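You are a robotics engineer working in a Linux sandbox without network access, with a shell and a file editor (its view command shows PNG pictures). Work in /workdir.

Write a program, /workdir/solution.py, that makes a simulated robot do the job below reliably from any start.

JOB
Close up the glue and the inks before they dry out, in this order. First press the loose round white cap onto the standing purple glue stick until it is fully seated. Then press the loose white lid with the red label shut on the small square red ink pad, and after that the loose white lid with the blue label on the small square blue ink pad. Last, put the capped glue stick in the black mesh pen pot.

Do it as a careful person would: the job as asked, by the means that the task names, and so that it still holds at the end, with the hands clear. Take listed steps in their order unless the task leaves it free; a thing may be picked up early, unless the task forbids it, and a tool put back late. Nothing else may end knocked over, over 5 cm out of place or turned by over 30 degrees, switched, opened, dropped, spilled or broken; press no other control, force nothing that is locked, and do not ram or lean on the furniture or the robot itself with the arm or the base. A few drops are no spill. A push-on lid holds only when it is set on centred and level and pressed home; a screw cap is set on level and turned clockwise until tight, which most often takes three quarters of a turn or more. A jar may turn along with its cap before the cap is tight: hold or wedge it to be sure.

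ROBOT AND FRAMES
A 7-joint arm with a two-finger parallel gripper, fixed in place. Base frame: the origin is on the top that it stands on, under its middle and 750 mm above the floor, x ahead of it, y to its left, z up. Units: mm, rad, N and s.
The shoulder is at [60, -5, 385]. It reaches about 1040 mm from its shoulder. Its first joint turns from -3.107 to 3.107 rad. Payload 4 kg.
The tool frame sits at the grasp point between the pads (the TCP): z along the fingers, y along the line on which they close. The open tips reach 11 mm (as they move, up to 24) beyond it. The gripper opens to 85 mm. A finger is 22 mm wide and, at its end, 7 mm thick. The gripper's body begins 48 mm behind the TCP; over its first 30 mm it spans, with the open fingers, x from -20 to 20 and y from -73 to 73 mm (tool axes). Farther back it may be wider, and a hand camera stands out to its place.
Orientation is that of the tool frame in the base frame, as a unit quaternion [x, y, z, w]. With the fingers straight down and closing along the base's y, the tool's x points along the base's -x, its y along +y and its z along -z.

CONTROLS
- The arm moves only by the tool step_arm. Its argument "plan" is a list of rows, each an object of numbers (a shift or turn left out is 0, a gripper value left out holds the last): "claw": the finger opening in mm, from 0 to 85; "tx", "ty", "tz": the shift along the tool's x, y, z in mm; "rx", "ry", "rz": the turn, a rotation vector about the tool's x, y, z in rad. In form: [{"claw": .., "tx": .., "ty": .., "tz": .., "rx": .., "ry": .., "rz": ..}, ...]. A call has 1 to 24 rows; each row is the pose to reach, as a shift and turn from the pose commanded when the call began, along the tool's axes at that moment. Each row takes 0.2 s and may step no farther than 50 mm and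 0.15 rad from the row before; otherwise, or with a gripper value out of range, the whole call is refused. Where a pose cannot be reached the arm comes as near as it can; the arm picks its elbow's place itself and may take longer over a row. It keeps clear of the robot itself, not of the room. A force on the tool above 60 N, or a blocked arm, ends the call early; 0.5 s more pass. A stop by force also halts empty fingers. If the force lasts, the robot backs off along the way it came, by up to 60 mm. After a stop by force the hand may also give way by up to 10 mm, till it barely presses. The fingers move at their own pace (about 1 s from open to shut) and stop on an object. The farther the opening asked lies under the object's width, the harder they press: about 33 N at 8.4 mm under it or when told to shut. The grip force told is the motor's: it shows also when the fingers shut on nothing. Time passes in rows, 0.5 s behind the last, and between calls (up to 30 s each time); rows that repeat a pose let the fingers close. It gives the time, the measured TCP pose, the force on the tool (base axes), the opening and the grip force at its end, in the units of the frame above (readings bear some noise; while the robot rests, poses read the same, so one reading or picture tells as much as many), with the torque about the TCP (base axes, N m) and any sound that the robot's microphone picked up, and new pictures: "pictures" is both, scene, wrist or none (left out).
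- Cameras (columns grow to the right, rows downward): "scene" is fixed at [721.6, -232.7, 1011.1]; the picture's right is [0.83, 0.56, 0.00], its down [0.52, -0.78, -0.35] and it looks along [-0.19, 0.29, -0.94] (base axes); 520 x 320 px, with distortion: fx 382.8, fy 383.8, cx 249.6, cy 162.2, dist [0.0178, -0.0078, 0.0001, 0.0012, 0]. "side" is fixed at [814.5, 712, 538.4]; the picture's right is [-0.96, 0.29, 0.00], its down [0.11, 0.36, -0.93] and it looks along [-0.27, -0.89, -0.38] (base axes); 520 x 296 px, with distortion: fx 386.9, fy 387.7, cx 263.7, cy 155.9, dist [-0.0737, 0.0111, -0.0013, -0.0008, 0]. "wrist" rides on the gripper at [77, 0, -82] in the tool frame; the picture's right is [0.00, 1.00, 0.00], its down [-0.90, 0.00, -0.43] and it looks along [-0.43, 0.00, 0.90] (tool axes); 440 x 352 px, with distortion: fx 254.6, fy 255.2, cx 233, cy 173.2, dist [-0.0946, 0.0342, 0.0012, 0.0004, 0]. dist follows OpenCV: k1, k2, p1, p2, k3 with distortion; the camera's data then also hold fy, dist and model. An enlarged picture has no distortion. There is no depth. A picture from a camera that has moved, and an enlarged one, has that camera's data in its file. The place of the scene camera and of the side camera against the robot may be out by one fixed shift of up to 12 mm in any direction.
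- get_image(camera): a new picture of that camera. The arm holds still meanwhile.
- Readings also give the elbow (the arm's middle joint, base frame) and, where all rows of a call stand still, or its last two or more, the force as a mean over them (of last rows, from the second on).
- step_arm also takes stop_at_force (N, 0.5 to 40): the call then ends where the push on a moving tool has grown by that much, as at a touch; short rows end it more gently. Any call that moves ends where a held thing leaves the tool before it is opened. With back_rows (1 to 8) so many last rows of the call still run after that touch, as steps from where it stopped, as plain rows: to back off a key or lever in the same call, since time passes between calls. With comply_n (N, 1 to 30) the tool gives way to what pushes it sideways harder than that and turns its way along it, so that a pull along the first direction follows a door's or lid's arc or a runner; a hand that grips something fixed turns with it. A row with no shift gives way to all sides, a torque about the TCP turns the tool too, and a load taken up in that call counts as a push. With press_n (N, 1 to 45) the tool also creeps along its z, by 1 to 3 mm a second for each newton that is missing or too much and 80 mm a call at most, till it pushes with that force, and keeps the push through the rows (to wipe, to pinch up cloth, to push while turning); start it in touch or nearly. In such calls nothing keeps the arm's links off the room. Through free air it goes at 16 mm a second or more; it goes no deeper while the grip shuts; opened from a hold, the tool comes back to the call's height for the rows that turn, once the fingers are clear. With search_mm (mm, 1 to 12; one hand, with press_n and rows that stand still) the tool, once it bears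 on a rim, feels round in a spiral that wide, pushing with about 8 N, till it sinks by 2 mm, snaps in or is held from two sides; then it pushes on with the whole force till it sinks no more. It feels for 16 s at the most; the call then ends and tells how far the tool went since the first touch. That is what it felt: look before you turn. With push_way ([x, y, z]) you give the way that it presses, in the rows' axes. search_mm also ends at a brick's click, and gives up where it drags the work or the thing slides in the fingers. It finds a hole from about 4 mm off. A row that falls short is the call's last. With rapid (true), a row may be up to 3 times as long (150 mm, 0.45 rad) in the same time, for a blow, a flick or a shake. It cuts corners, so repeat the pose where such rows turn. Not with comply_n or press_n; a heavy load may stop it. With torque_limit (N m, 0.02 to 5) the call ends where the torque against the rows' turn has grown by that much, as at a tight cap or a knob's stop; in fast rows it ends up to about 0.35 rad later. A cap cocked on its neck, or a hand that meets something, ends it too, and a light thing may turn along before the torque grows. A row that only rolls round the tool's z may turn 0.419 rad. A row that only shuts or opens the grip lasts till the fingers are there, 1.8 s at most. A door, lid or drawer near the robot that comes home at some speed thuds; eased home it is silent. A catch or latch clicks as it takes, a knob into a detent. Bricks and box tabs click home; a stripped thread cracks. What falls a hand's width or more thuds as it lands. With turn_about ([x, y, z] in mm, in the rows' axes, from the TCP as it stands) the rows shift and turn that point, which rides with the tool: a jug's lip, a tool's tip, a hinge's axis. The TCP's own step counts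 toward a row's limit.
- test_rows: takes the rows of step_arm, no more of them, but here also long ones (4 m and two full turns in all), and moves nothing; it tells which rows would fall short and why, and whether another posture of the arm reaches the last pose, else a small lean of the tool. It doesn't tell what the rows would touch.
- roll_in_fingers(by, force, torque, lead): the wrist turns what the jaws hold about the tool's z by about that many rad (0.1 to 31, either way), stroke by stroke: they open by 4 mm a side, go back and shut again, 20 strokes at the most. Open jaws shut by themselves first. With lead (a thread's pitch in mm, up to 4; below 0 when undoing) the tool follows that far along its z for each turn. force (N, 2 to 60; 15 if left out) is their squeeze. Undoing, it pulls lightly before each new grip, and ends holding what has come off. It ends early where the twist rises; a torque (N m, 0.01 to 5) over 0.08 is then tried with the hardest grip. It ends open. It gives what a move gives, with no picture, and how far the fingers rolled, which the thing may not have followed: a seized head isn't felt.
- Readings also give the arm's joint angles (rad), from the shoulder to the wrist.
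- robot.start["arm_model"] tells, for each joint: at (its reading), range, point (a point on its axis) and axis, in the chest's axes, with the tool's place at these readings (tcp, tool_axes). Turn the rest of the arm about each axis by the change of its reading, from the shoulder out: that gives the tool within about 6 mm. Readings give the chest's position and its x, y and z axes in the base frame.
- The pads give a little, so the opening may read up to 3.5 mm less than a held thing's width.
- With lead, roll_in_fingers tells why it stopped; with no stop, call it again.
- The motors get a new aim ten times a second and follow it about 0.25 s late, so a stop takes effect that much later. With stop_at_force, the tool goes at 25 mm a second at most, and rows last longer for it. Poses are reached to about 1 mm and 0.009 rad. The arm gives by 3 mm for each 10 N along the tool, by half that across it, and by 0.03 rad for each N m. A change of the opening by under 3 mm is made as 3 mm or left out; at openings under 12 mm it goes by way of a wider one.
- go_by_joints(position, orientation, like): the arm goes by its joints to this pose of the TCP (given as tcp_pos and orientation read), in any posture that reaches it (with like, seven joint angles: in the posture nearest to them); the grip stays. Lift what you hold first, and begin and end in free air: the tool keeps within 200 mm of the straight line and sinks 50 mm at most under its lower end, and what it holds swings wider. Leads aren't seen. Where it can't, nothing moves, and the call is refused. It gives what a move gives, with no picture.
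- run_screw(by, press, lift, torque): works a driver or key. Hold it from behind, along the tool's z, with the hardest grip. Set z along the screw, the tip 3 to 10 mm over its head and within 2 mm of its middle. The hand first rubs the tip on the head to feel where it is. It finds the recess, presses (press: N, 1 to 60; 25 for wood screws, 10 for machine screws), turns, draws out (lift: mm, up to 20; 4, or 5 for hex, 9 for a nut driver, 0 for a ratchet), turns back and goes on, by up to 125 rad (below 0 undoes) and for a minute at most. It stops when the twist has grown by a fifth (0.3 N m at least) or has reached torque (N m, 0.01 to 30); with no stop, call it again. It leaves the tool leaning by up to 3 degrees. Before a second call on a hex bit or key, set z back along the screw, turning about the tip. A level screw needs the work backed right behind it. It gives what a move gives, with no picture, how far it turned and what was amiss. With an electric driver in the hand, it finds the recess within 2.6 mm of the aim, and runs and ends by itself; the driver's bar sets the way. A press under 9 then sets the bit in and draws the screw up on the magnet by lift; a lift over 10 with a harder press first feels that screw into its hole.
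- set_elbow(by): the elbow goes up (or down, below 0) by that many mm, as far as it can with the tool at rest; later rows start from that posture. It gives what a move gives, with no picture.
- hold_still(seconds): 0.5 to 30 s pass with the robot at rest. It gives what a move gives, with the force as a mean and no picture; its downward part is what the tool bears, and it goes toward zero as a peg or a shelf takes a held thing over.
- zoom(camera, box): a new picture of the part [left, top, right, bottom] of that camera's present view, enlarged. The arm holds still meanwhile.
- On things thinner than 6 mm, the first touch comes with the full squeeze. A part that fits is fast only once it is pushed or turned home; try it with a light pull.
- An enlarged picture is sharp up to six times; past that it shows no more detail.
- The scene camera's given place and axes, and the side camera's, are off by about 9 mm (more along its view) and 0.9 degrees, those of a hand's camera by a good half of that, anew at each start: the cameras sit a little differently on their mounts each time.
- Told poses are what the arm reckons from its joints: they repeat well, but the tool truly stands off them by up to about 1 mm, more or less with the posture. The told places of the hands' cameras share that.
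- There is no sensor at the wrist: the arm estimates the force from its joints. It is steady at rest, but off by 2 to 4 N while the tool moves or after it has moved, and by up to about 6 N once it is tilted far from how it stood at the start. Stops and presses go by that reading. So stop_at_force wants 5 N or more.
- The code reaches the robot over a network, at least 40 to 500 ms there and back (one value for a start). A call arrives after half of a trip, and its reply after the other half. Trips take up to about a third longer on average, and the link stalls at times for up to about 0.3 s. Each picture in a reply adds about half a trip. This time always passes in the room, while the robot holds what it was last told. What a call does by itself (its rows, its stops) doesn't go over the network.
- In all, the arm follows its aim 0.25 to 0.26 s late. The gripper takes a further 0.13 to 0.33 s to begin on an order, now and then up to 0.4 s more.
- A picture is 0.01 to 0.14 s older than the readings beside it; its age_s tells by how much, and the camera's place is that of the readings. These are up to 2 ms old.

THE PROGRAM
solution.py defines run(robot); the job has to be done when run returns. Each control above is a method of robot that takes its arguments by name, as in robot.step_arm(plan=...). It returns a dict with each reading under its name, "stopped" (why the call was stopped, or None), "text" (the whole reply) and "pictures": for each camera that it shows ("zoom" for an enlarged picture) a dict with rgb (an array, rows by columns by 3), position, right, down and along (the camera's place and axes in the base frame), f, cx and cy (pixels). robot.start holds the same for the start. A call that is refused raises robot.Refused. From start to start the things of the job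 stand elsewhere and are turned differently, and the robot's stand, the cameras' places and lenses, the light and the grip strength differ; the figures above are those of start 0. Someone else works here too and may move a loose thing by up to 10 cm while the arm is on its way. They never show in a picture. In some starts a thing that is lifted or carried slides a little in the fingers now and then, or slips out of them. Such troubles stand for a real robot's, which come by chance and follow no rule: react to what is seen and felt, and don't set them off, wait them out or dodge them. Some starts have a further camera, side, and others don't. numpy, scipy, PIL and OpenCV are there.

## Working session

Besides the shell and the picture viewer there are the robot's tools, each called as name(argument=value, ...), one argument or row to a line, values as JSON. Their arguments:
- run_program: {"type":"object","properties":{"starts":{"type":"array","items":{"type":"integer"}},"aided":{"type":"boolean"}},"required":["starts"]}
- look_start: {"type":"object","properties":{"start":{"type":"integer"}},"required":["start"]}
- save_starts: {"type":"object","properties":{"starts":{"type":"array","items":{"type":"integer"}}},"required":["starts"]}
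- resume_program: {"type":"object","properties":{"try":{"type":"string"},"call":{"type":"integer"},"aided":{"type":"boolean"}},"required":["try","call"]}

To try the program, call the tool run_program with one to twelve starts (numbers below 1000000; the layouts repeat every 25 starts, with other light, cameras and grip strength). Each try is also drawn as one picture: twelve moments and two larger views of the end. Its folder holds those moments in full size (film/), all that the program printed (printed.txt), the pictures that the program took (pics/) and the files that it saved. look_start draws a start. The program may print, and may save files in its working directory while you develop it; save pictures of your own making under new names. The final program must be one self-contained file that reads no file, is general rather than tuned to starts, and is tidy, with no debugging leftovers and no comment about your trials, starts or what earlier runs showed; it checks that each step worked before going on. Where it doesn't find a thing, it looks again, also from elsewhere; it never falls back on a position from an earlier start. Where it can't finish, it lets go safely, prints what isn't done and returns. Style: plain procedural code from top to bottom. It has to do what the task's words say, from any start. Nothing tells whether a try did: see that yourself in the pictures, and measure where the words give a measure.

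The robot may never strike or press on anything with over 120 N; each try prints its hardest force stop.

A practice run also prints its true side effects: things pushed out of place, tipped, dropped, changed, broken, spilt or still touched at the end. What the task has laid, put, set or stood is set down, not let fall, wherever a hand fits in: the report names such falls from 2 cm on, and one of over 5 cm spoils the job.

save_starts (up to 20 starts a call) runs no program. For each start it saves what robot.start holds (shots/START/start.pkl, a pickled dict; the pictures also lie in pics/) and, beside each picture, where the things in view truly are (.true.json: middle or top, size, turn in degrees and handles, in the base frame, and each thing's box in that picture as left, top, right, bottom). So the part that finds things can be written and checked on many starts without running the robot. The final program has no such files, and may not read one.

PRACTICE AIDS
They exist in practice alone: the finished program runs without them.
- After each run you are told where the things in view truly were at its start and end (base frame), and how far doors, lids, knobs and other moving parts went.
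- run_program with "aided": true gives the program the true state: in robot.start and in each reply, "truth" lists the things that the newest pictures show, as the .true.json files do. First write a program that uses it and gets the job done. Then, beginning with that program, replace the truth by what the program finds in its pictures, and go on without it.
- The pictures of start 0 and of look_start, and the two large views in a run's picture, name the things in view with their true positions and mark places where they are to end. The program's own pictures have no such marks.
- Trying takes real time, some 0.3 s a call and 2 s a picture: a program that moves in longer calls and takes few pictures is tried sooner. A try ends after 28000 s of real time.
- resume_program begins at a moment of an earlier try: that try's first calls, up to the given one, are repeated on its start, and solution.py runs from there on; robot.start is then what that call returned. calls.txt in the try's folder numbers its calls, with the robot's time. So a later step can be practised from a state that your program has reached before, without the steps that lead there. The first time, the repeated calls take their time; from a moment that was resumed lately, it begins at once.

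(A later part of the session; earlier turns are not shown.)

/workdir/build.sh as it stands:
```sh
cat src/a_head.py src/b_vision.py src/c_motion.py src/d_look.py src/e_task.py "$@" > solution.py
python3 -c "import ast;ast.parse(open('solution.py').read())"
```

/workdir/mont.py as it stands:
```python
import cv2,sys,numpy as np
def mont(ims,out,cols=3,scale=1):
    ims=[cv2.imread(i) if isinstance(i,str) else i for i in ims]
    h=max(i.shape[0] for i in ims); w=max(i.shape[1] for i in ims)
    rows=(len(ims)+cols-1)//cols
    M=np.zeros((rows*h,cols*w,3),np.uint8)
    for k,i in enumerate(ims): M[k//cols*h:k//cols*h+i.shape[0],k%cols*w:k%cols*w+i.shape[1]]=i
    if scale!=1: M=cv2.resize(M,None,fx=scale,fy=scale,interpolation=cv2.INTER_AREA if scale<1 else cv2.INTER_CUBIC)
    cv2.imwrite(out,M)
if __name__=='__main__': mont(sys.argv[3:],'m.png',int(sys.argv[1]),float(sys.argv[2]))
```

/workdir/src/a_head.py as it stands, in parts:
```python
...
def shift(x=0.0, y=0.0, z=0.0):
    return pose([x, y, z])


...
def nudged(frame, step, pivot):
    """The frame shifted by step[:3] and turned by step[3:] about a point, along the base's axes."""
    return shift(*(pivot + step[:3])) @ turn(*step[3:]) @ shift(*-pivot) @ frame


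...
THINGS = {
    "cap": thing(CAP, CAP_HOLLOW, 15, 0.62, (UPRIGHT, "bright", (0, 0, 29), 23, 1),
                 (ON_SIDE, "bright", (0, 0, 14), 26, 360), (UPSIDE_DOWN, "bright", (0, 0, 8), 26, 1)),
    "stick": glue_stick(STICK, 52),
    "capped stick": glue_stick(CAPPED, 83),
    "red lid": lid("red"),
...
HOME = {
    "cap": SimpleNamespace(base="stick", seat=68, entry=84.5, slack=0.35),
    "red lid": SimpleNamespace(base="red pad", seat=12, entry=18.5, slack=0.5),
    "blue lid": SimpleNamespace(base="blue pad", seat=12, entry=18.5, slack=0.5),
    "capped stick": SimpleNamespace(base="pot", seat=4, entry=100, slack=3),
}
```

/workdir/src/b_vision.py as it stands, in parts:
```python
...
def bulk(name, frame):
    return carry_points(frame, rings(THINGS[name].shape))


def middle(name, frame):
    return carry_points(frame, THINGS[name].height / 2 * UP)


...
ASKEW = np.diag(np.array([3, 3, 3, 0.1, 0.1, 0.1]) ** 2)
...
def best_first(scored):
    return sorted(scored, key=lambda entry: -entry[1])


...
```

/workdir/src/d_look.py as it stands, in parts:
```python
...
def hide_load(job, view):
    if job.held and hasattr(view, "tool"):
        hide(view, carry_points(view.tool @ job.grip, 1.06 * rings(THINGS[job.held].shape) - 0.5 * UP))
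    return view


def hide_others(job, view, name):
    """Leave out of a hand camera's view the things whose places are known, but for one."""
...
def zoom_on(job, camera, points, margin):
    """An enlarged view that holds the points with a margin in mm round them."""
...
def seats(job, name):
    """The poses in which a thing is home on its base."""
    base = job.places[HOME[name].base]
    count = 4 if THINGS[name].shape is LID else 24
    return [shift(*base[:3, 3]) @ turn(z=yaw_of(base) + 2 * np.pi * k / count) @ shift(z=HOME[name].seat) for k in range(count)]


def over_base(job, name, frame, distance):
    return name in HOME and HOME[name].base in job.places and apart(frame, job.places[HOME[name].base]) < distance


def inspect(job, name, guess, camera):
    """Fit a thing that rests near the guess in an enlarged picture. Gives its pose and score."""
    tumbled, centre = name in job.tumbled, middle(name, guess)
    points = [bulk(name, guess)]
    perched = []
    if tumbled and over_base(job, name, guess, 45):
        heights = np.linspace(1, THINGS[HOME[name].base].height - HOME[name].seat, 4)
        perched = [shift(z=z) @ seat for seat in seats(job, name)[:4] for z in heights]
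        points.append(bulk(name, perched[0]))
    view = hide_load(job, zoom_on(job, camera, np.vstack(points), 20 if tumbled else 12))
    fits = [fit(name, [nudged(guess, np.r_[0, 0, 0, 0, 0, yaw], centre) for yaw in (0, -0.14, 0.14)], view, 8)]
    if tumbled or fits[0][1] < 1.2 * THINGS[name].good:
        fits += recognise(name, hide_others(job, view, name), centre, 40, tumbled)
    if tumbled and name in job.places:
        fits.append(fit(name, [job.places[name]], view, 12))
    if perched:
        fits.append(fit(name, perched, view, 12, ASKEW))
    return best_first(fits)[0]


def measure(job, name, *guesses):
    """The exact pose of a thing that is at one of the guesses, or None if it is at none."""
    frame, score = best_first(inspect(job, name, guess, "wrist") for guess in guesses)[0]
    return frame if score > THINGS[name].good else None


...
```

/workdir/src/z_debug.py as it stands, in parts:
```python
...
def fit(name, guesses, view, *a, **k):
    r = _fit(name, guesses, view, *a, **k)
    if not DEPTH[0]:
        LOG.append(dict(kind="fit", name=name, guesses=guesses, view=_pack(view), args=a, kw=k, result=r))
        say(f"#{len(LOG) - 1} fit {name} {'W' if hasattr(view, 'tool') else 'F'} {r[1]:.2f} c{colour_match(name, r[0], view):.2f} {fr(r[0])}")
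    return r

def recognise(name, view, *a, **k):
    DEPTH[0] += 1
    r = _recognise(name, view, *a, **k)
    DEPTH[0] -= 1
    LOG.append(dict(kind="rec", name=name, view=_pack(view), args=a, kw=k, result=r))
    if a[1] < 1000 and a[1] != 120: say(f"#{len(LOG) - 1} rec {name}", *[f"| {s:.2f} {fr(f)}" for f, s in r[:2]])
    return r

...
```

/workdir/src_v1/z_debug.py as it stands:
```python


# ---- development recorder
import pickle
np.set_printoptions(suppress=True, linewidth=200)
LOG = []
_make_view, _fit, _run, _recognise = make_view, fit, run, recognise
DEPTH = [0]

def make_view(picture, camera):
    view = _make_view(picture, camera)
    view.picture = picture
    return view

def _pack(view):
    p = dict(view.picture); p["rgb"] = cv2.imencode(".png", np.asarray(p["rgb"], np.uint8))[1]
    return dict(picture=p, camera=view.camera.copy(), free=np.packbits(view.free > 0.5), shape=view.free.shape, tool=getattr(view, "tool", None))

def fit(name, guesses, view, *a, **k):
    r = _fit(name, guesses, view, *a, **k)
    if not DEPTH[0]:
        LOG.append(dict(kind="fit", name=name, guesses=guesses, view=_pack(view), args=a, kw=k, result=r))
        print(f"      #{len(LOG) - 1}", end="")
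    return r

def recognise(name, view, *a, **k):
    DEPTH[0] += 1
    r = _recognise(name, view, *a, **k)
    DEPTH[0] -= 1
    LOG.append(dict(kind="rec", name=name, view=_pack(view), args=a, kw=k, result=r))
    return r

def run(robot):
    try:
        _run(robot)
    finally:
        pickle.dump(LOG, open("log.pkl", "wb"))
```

```bash
cd /workdir && echo == 6; sed -n '/DROP/,$p' runs/021_start6/out.txt | cut -c1-150 | grep -v -E "fit cap W 0\.[0-4]|rec cap( \| 0\.[0-4].*)?$" | head -50; echo == 29; sed -n '/DROP/,$p' runs/021_start29/out.txt | cut -c1-150 | grep -v -E "(fit|rec) [a-z ]*(W|F|\|) 0\.[0-3]|rec [a-z ]*$|step \{\}|line_up|fit stick|rec stick" | head -130
```

```text
== 6
  DROP [416.7  53.2 150.1] up-0.82 yaw22 swing[19. 29.] twist-17
  visit stick
    #95 rec stick | 0.66 [473.1  92.4  -0.1] up1.00 yaw-0
    #96 fit stick W 0.74 c0.93 [473.1  91.7   0.1] up1.00 yaw8
   -> visit True
  visit cap
    #99 rec cap | 0.84 [331.5  43.9  12.5] up0.00 yaw-84 | 0.70 [318.3  42.9  -0. ] up1.00 yaw-0
    #100 fit cap W 0.75 c1.00 [331.1  43.2  12.7] up0.00 yaw-84
    #101 rec cap | 0.86 [303.   40.1  12.6] up0.00 yaw96 | 0.40 [317.8  41.8  -0. ] up1.00 yaw0
   -> visit True
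  turn_over cap
    take cap [317.9  41.7  28.5] up-1.00 yaw6 swing[ 0. -0.] twist3 w24.96
      #106 fit cap W 0.82 c1.00 [302.6  40.5  13.1] up0.00 yaw96
      #108 fit cap W 0.81 c1.00 [302.6  40.5  13.1] up0.00 yaw96
      step {'stop_at_force': 7} [317.6  42.1  28.8] F [ 1.8 -1.6  0. ] heard: thud 
     -> take True 25.4
    put_down [394.5 -24.   12.5] up0.00 yaw96 swing[0. 0.] twist-10
      #109 fit cap W 0.68 c0.54 [394.6 -24.2  27.9] up0.00 yaw96
      grip True [-0.29 -0.03  0.51] [-0.   0.2  0.2] 25.4
      step {'stop_at_force': 7} [410.2 -21.7  28.8] F [0.8 0.  2.8] heard: thud stopped in row 3: the force on the tool changed by as much as was aske
      let_go 
   -> turn_over True
  visit cap
    #112 rec cap | 0.85 [424.1 -22.1  12.5] up-0.00 yaw-84 | 0.60 [225.5 -93.7  12.4] up0.00 yaw7
    #113 fit cap W 0.50 c1.00 [423.7 -22.6  12.8] up-0.00 yaw-84
    #114 rec cap | 0.93 [395.6 -25.6  12.7] up-0.00 yaw96 | 0.34 [408.7 -24.3  -0. ] up1.00 yaw-0
    #115 fit cap W 0.93 c1.00 [395.6 -25.6  12.7] up-0.00 yaw96
    #116 fit cap W 0.95 c1.00 [395.6 -25.6  12.7] up-0.00 yaw96
    #117 rec cap | 0.95 [395.6 -25.6  12.8] up-0.00 yaw96 | 0.35 [408.7 -24.3  -0.1] up1.00 yaw0
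    #118 fit cap W 0.95 c1.00 [395.6 -25.6  12.7] up-0.00 yaw96
   -> visit True
  turn_over cap
    take cap [419.6 -23.1  26.4] up-0.82 yaw6 swing[ -6. -34.] twist-10 w24.96
     -> take False 38.6
   -> turn_over True
  visit cap
    #124 rec cap | 0.86 [424.2 -22.   12.5] up-0.00 yaw-84 | 0.57 [225.6 -92.4  12.5] up0.00 yaw9
    #125 fit cap W 0.60 c1.00 [423.5 -22.5  12.8] up-0.00 yaw-84
    #126 rec cap | 0.93 [395.5 -25.6  12.9] up0.00 yaw96 | 0.31 [408.5 -24.5  -0.1] up1.00 yaw0
    #127 fit cap W 0.92 c1.00 [395.6 -25.6  13. ] up0.00 yaw96
    #128 fit cap W 0.92 c1.00 [395.5 -25.6  13. ] up-0.00 yaw96
    #129 rec cap | 0.92 [395.4 -25.6  12.8] up-0.00 yaw96 | 0.26 [414.3 -23.8  -0. ] up1.00 yaw-0
    #130 fit cap W 0.92 c1.00 [395.5 -25.6  13. ] up-0.00 yaw96
   -> visit True
  turn_over cap
    take cap [417.1 -23.2  27.3] up-0.91 yaw6 swing[ -4. -25.] twist-10 w24.96
     -> take False 39.4
   -> turn_over True
  visit cap
    #136 rec cap | 0.88 [424.3 -22.3  12.5] up-0.00 yaw-85 | 0.56 [203.1 -92.8  12.6] up0.00 yaw8
== 29
  DROP [526.7 330.3  44.7] up-0.34 yaw36 swing[ 0. 70.] twist-0
  visit stick
   -> visit True
  visit cap
    #93 rec cap | 0.94 [551.6 293.1  12.5] up0.00 yaw-121 | 0.52 [561.4 295.9  12.4] up0.00 yaw46
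    #94 fit cap W 0.86 c1.00 [552.3 291.9  13.1] up0.00 yaw-119
    #95 rec cap | 0.86 [552.4 291.9  13.1] up-0.00 yaw-119 | 0.21 [543.1 308.3   0. ] up1.00 yaw-0
    #98 rec cap | 0.91 [552.3 291.9  13. ] up-0.00 yaw-119 | 0.21 [545.2 304.8   0. ] up1.00 yaw0
   -> visit True
  turn_over cap
    take cap [527.8 305.4  23.2] up-0.57 yaw-29 swing[-49.  26.] twist62 w24.96
      #100 fit cap W 0.79 c0.84 [553.1 292.2  12.9] up-0.00 yaw-119
      #101 rec cap | 0.80 [553.1 292.2  12.7] up-0.00 yaw-119 | 0.24 [537.6 301.7  -0.1] up1.00 yaw0
      #102 fit cap W 0.79 c0.84 [553.1 292.2  12.9] up-0.00 yaw-119
      step {'stop_at_force': 7} [528.7 305.7  22.5] F [ 0.4 -1.4  2.3]  
     -> take True 25.2
    put_down [539.6 298.9   0. ] up1.00 yaw1 swing[-30. -18.] twist-58
   -> turn_over True
  visit cap
    #105 rec cap | 0.80 [609.1 294.6  12.5] up-0.00 yaw-58 | 0.66 [583.9 271.9  12.5] up-0.00 yaw-137
    #106 fit cap W 0.45 c1.00 [608.7 295.3  12.9] up0.00 yaw-52
    #107 rec cap | 0.94 [586.  277.4  12.8] up-0.00 yaw128 | 0.57 [555.8 284.5  12.5] up-0.00 yaw43
    #109 fit cap W 0.46 c1.00 [584.  271.2  12.5] up0.00 yaw-136
    #110 rec cap | 0.94 [586.  277.4  12.9] up-0.00 yaw128 | 0.61 [564.  292.2  12.5] up-0.00 yaw44
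    #113 rec cap | 0.52 [563.3 251.6  12.5] up0.00 yaw-136 | 0.14 [554.7 266.2  29. ] up-1.00 yaw0
   -> visit True
  turn_over cap
    take cap [593.5 283.4  27.7] up-0.94 yaw38 swing[ 4. 20.] twist-10 w24.96
      #115 fit cap W 0.87 c1.00 [586.  277.9  12.9] up-0.00 yaw128
      #116 rec cap | 0.86 [586.  277.9  12.8] up-0.00 yaw128 | 0.27 [572.5 297.6  12.5] up0.00 yaw-41
      #117 fit cap W 0.87 c1.00 [586.  277.9  12.9] up-0.00 yaw128
      step {'stop_at_force': 7} [593.9 284.   27.8] F [-0.2 -2.4  0.2]  
     -> take True 24.3
    put_down [456.2 303.1  12.5] up-0.00 yaw128 swing[ 0. 20.] twist-1
      #118 fit cap W 0.91 c0.99 [456.  302.1  27.8] up-0.02 yaw128
      grip True [-0.27 -0.11  0.26] [-0.  -0.8  0.5] 24.3
      step {'stop_at_force': 7} [463.1 309.8  27.7] F [ 0.8 -1.8  0. ]  stopped in row 3: the force on the tool changed by as much as was asked; the c
      let_go 
   -> turn_over True
  visit cap
    #121 rec cap | 0.93 [455.7 304.6  12.4] up0.00 yaw129 | 0.55 [468.8 315.2   0. ] up1.00 yaw0
    #122 fit cap W 0.97 c1.00 [455.2 303.8  12.6] up-0.00 yaw128
    #123 rec cap | 0.97 [455.2 303.9  12.6] up-0.00 yaw128 | 0.27 [469.4 315.   -0. ] up1.00 yaw0
    #124 fit cap W 0.97 c1.00 [455.2 303.8  12.6] up-0.00 yaw128
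   -> visit True
  turn_over cap
    take cap [472.3 317.3  27.1] up-0.91 yaw38 swing[ -0. -25.] twist-1 w24.96
      #125 fit cap W 0.92 c1.00 [455.5 304.   12.8] up-0.00 yaw128
      #127 fit cap W 0.92 c1.00 [455.5 304.   12.8] up-0.00 yaw128
      step {'stop_at_force': 7} [473.1 317.9  27.6] F [-0.7 -0.7 -0.2]  
     -> take True 24.3
    put_down [466.6 312.8   0. ] up1.00 yaw98 swing[-32.  56.] twist30
      #128 fit cap W 0.85 c0.87 [466.4 313.6  16.9] up1.00 yaw98
      grip True [ 0.15 -0.02  0.4 ] [ 0.  -0.1  0.2] 24.3
      step {'stop_at_force': 7} [451.5 310.   22.6] F [ 0.3 -1.7  1.2]  stopped in row 3: the force on the tool changed by as much as was asked; the c
      let_go 
   -> turn_over True
  visit cap
    #131 rec cap | 0.88 [465.5 312.6  -0. ] up1.00 yaw-0 | 0.74 [465.7 312.7  29. ] up-1.00 yaw0
    #132 fit cap W 0.93 c1.00 [465.6 311.7  -0.2] up1.00 yaw-8
    #133 rec cap | 0.93 [465.6 311.7  -0.2] up1.00 yaw-0 | 0.59 [465.9 311.9  28.4] up-1.00 yaw-0
    #134 fit cap W 0.93 c1.00 [465.8 311.8  -0.1] up1.00 yaw98
   -> visit True
  take cap [465.6 311.7  31.2] up-1.00 yaw38 swing[0. 0.] twist0 w25
    #135 fit cap W 0.89 c1.00 [465.9 311.7  -0.2] up1.00 yaw-0
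    #136 rec cap | 0.88 [465.9 311.7  -0.1] up1.00 yaw0 | 0.66 [466.1 311.8  28.1] up-1.00 yaw-0
    #137 fit cap W 0.89 c1.00 [465.9 311.7  -0.2] up1.00 yaw-8
    step {'stop_at_force': 7} [465.4 311.9  31.2] F [-0.1 -0.3  0.3]  
   -> take True 24.3
  set_on_base 
    aim_at_base 
      #139 fit cap W 0.84 c0.39 [656.4 335.7  93.9] up1.00 yaw-15
      grip True [ 0.31  0.03 -0.23] [-0.   0.1  0. ] 24.3
     -> aim_at_base [656.1 334.2  99.4] up-1.00 yaw22 swing[ 0. -0.] twist7
    step {'stop_at_force': 7} [657.4 334.4 100.4] F [-0.4 -0.6  0.5]  stopped in row 14: the force on the tool changed by as much as was asked; the co
    let_go 
   -> set_on_base True
  press_home cap
    #140 fit cap W 0.87 c1.00 [656.7 334.   69. ] up1.00 yaw-15
    #142 fit cap W 0.87 c1.00 [656.7 334.   69. ] up1.00 yaw-15
    #143 fit cap W 0.87 c1.00 [656.6 334.   68.8] up1.00 yaw30
    step {'stop_at_force': 7} [656.2 333.7 122.1] F [-1.3 -1.1  0.3]  stopped in row 3: the force on the tool changed by as much as was asked; the com
    #144 fit cap W 0.86 c1.00 [656.6 334.5  68.3] up1.00 yaw22
    #146 fit cap W 0.86 c1.00 [656.6 334.5  68.3] up1.00 yaw30
    #147 fit cap W 0.86 c1.00 [656.5 334.4  67.9] up1.00 yaw15
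   -> press_home True
 -> close True
close red lid
  visit red pad
    #150 rec red pad | 0.55 [344.  410.7  -0.2] up1.00 yaw28
    #151 fit red pad W 0.68 c1.00 [344.1 410.   -0.1] up1.00 yaw29
   -> visit True
  visit red lid
    #155 fit red lid W 0.92 c0.91 [267.7 127.1   0.5] up1.00 yaw-135
   -> visit True
  take red lid [270.8 130.1  24.4] up-0.91 yaw45 swing[ -6. -24.] twist-13 w50
    #156 fit red lid W 0.88 c0.91 [267.9 127.    0.6] up1.00 yaw-135
    step {'stop_at_force': 7} [271.3 129.8  24.4] F [-1.3 -0.3 -0.1]  
   -> take True 50.1
  DROP [469.2 312.1  73.7] up-0.09 yaw72 swing[48. 70.] twist-34
  visit red pad
    #159 rec red pad | 0.59 [343.9 410.8  -0.1] up1.00 yaw29
    #160 fit red pad W 0.68 c1.00 [344.  409.9  -0.1] up1.00 yaw29
   -> visit True
  visit red lid
    #163 rec red lid | 0.73 [482.  269.7  12.1] up-1.00 yaw43
    #164 fit red lid W 0.58 c0.80 [481.5 269.9  13. ] up-1.00 yaw43
    #165 rec red lid | 0.58 [481.5 269.9  13. ] up-1.00 yaw43
   -> visit True
  turn_over red lid
    take red lid [485.5 273.6  24.4] up-0.91 yaw43 swing[ -4. -25.] twist-10 w50
      #170 fit red lid W 0.71 c0.80 [482.4 270.1  13.2] up-1.00 yaw43
      #171 rec red lid | 0.69 [482.3 270.1  13.1] up-1.00 yaw43
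      #172 fit red lid W 0.70 c0.80 [482.4 270.2  13.2] up-1.00 yaw43
      step {'stop_at_force': 7} [486.3 273.5  24.2] F [-1.4 -1.1  0.5]  
     -> take True 50.1
    put_down [479.8 264.1  25. ] up-0.00 yaw73 swing[43. 49.] twist-41
      #173 fit red lid W 0.72 c0.60 [479.3 264.7  42.6] up0.01 yaw-56
      grip True [ 0.86 -0.01  0.17] [-0.   0.4  0.1] 50.1
      step {'stop_at_force': 7} [476.5 253.3  31.2] F [ 2.5 -0.7 -2. ]  stopped in row 3: the force on the tool changed by as much as was asked; the c
      let_go 
   -> turn_over True
  visit red lid
    #177 fit red lid W 0.43 c0.27 [479.8 264.4  26.2] up-0.01 yaw45
    #179 fit red lid W 0.43 c0.27 [479.8 264.4  26.2] up-0.01 yaw45
   -> visit False
  search 
    #206 fit red lid F 0.54 c0.74 [812.4  58.4  11.6] up-1.00 yaw-10
    #209 fit red lid F 0.41 c0.68 [1033.2  446.    12.2] up-1.00 yaw66
    visit red lid
```

```bash
cd /workdir && grep -A5 "take cap \[419.6" runs/021_start6/out.txt | cut -c1-150; python3 rep.py 3 0.95 021_start6:119,131 021_start29:164,170,173,177,107,132,106
```

```text
    take cap [419.6 -23.1  26.4] up-0.82 yaw6 swing[ -6. -34.] twist-10 w24.96
      #119 fit cap W 0.47 c0.40 [394.8 -25.2  12.7] up-0.00 yaw96
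      #120 rec cap
      #121 fit cap W 0.47 c0.40 [394.8 -25.2  12.7] up-0.00 yaw96
     -> take False 38.6
   -> turn_over True
```

View /workdir/m.png

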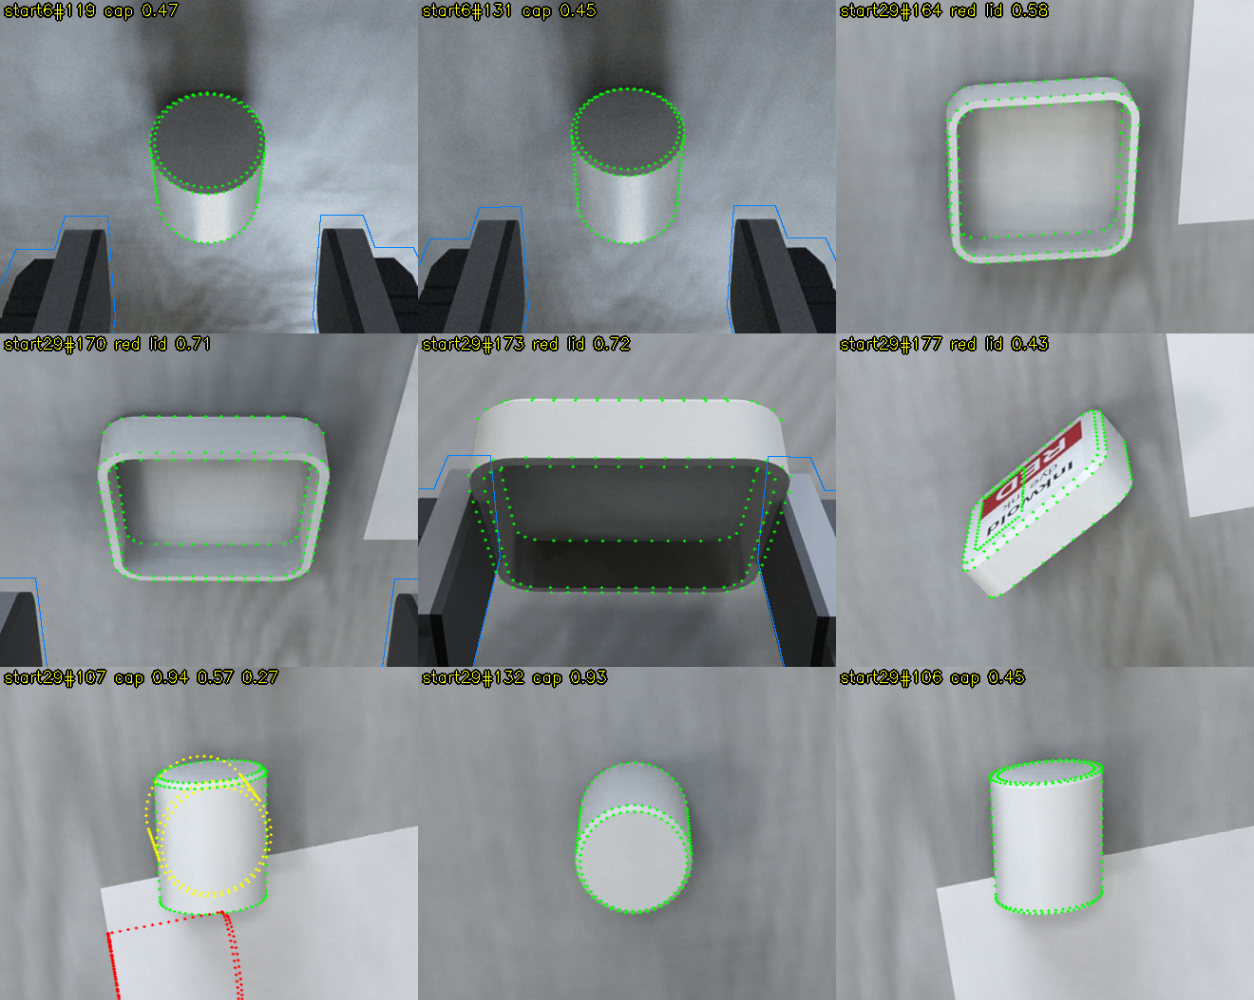

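```bash
cd /workdir && python3 - <<'EOF'
p='src/d_look.py'; s=open(p).read()
old=s[s.index("def inspect("):s.index("def measure(")]
new='''def inspect(job, name, guess, camera):
    """Fit a thing that rests near the guess in an enlarged picture. Gives its pose and score."""
    tumbled, centre = name in job.tumbled, middle(name, guess)
    points = [bulk(name, guess)]
    perched = []
    if tumbled and over_base(job, name, guess, 45):
        heights = np.linspace(1, THINGS[HOME[name].base].height - HOME[name].seat, 4)
        perched = [shift(z=z) @ seat for seat in seats(job, name)[:4] for z in heights]
        points.append(bulk(name, perched[0]))
    view = hide_load(job, zoom_on(job, camera, np.vstack(points), 20 if tumbled else 12))
    fits = [fit(name, [nudged(guess, np.r_[0, 0, 0, 0, 0, yaw], centre) for yaw in (0, -0.14, 0.14)], view, 8)]
    if name in job.places:
        fits.append(fit(name, [job.places[name]], view, 8, by_colour=0.3))
    if tumbled or best_first(fits)[0][1] < 1.2 * THINGS[name].good:
        fits += recognise(name, hide_others(job, view, name), centre, 40, tumbled)
    if perched:
        fits.append(fit(name, perched, view, 12, ASKEW))
    return best_first(fits)[0]


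'''
s=s.replace(old,new)
open(p,'w').write(s)
EOF
sh build.sh src/z_debug.py src/y_trouble.py
cat > tr.sh <<'EOF'
# compact trace: sh tr.sh RUN FROMPATTERN
sed -n "/$2/,\$p" runs/$1/out.txt | grep -E "DROP|turn_over|take|put_down|grip|REFUSED|go_by|-> (visit False|search|set_on|press|close|stow|stick_in|aim_at_base None)|search|left the tool|blocked|limit" | cut -c1-140
EOF
```

```text
(no output)
```

run_program(
  starts=[6,29],
)

```text
start 6: the program ran to its end; ended at 340 s after 235 calls; force stops 0; side effects: none; picture: runs/022_start6/film.png
truly, at the start (base frame, mm): purple glue stick middle [473.0, 93.0, 44.0], turned 167.0 degrees; red ink pad middle [508.0, 188.0, 10.0], turned 115.0 degrees; blue ink pad middle [501.0, -85.0, 10.0], turned -135.0 degrees; pen pot middle [269.0, 178.0, 49.0], turned -87.0 degrees; blue ink pad lid middle [610.0, 10.0, 6.0], turned 0.0 degrees; purple glue stick cap middle [390.0, 100.0, 15.0], turned 0.0 degrees; red ink pad lid middle [620.0, 150.0, 6.0], turned 0.0 degrees; small acrylic block middle [470.0, 286.0, 12.0], turned 5.0 degrees; stamp scrubbing pad middle [760.0, 220.0, 7.0], turned 0.0 degrees
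truly, at the end (base frame, mm): purple glue stick middle [473.0, 93.0, 44.0], turned 167.0 degrees; red ink pad middle [508.0, 188.0, 10.0], turned 115.0 degrees; blue ink pad middle [501.0, -85.0, 10.0], turned -135.0 degrees; pen pot middle [269.0, 178.0, 49.0], turned -87.0 degrees; blue ink pad lid middle [610.0, 10.0, 6.0], turned 0.0 degrees
truly, parts that move: stamp case lid turns from 0 (shut) to 178 (open) degrees: -0 at the start, -0 to -0 on the way, -0 at the end; mister pump head slides from 0 (shut) to 5 (open) mm: -0 at the start, -0 to -0 on the way, -0 at the end
Not done: cap the glue stick; shut the red ink pad; shut the blue ink pad; put the glue stick in the pot.

start 29: the program crashed; ended at 72 s after 81 calls; force stops 0; side effects: none; picture: runs/022_start29/film.png
truly, at the start (base frame, mm): purple glue stick middle [658.0, 334.0, 44.0], turned 66.0 degrees; red ink pad middle [345.0, 410.0, 10.0], turned 119.0 degrees; blue ink pad middle [222.0, 437.0, 10.0], turned -93.0 degrees; pen pot middle [662.0, 607.0, 49.0], turned -92.0 degrees; blue ink pad lid middle [177.0, 233.0, 6.0], turned -135.0 degrees
truly, at the end (base frame, mm): purple glue stick middle [658.0, 334.0, 44.0], turned 66.0 degrees; red ink pad middle [345.0, 410.0, 10.0], turned 119.0 degrees; blue ink pad middle [222.0, 437.0, 10.0], turned -93.0 degrees; pen pot middle [662.0, 607.0, 49.0], turned -92.0 degrees; purple glue stick cap middle [395.0, 361.0, 15.0], turned -78.0 degrees; white card scrap middle [561.0, 232.0, 0.0], its own corners [[570.0, 300.0, 0.0], [493.0, 224.0, 0.0], [552.0, 164.0, 0.0], [629.0, 240.0, 0.0]], 100% lying open; small acrylic block middle [471.0, 137.0, 12.0], turned -130.0 degrees; dog stamp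 middle [545.0, 90.0, 19.0], turned -135.0 degrees; large acrylic block middle [544.0, 87.0, 9.0], turned 45.0 degrees; red ink pad lid middle [269.0, 127.0, 6.0], turned -135.0 degrees; blue ink pad lid middle [177.0, 233.0, 6.0], turned -135.0 degrees; black ink pad middle [478.0, 12.0, 11.0], turned -153.0 degrees; black ink pad lid middle [478.0, 12.0, 6.0], turned -153.0 degrees; brown ink pad lid middle [766.0, 99.0, 18.0], turned -102.0 degrees; brown ink pad middle [766.0, 99.0, 10.0], turned -102.0 degrees; gold ink pad lid middle [727.0, 11.0, 18.0], turned -156.0 degrees
truly, parts that move: stamping platform lid turns from 0 (shut) to 180 (open) degrees: -0.3 at the start, -0.3 to -0.3 on the way, -0.3 at the end; stamp case lid turns from 0 (shut) to 178 (open) degrees: -0 at the start, -0 to -0 on the way, -0 at the end
The cap has slipped out of the fingers.
Traceback (most recent call last):
  File "solution.py", line 1443, in run
    _run(robot)
    ~~~~^^^^^^^
  File "solution.py", line 1359, in run
    do_job(job, to_do)
    ~~~~~~^^^^^^^^^^^^
  File "solution.py", line 1337, in do_job
    if not close(job, "cap"):
           ~~~~~^^^^^^^^^^^^
  File "solution.py", line 1415, in g
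    try: r = f(job, *a, **k)
             ~^^^^^^^^^^^^^^
  File "solution.py", line 1293, in close
    pressed = (in_place and not pressed) or carry_home(job, name)
                                            ~~~~~~~~~~^^^^^^^^^^^
  File "solution.py", line 1472, in carry_home
    job.places[held] = shift(*middle(held, frame)[:2]) @ turn(z=yaw_of(frame)); job.tumbled.add(held); job.held = None
                              ~~~~~~^^^^^^^^^^^^^
  File "solution.py", line 226, in middle
    return carry_points(frame, THINGS[name].height / 2 * UP)
                               ~~~~~~^^^^^^
KeyError: None
```

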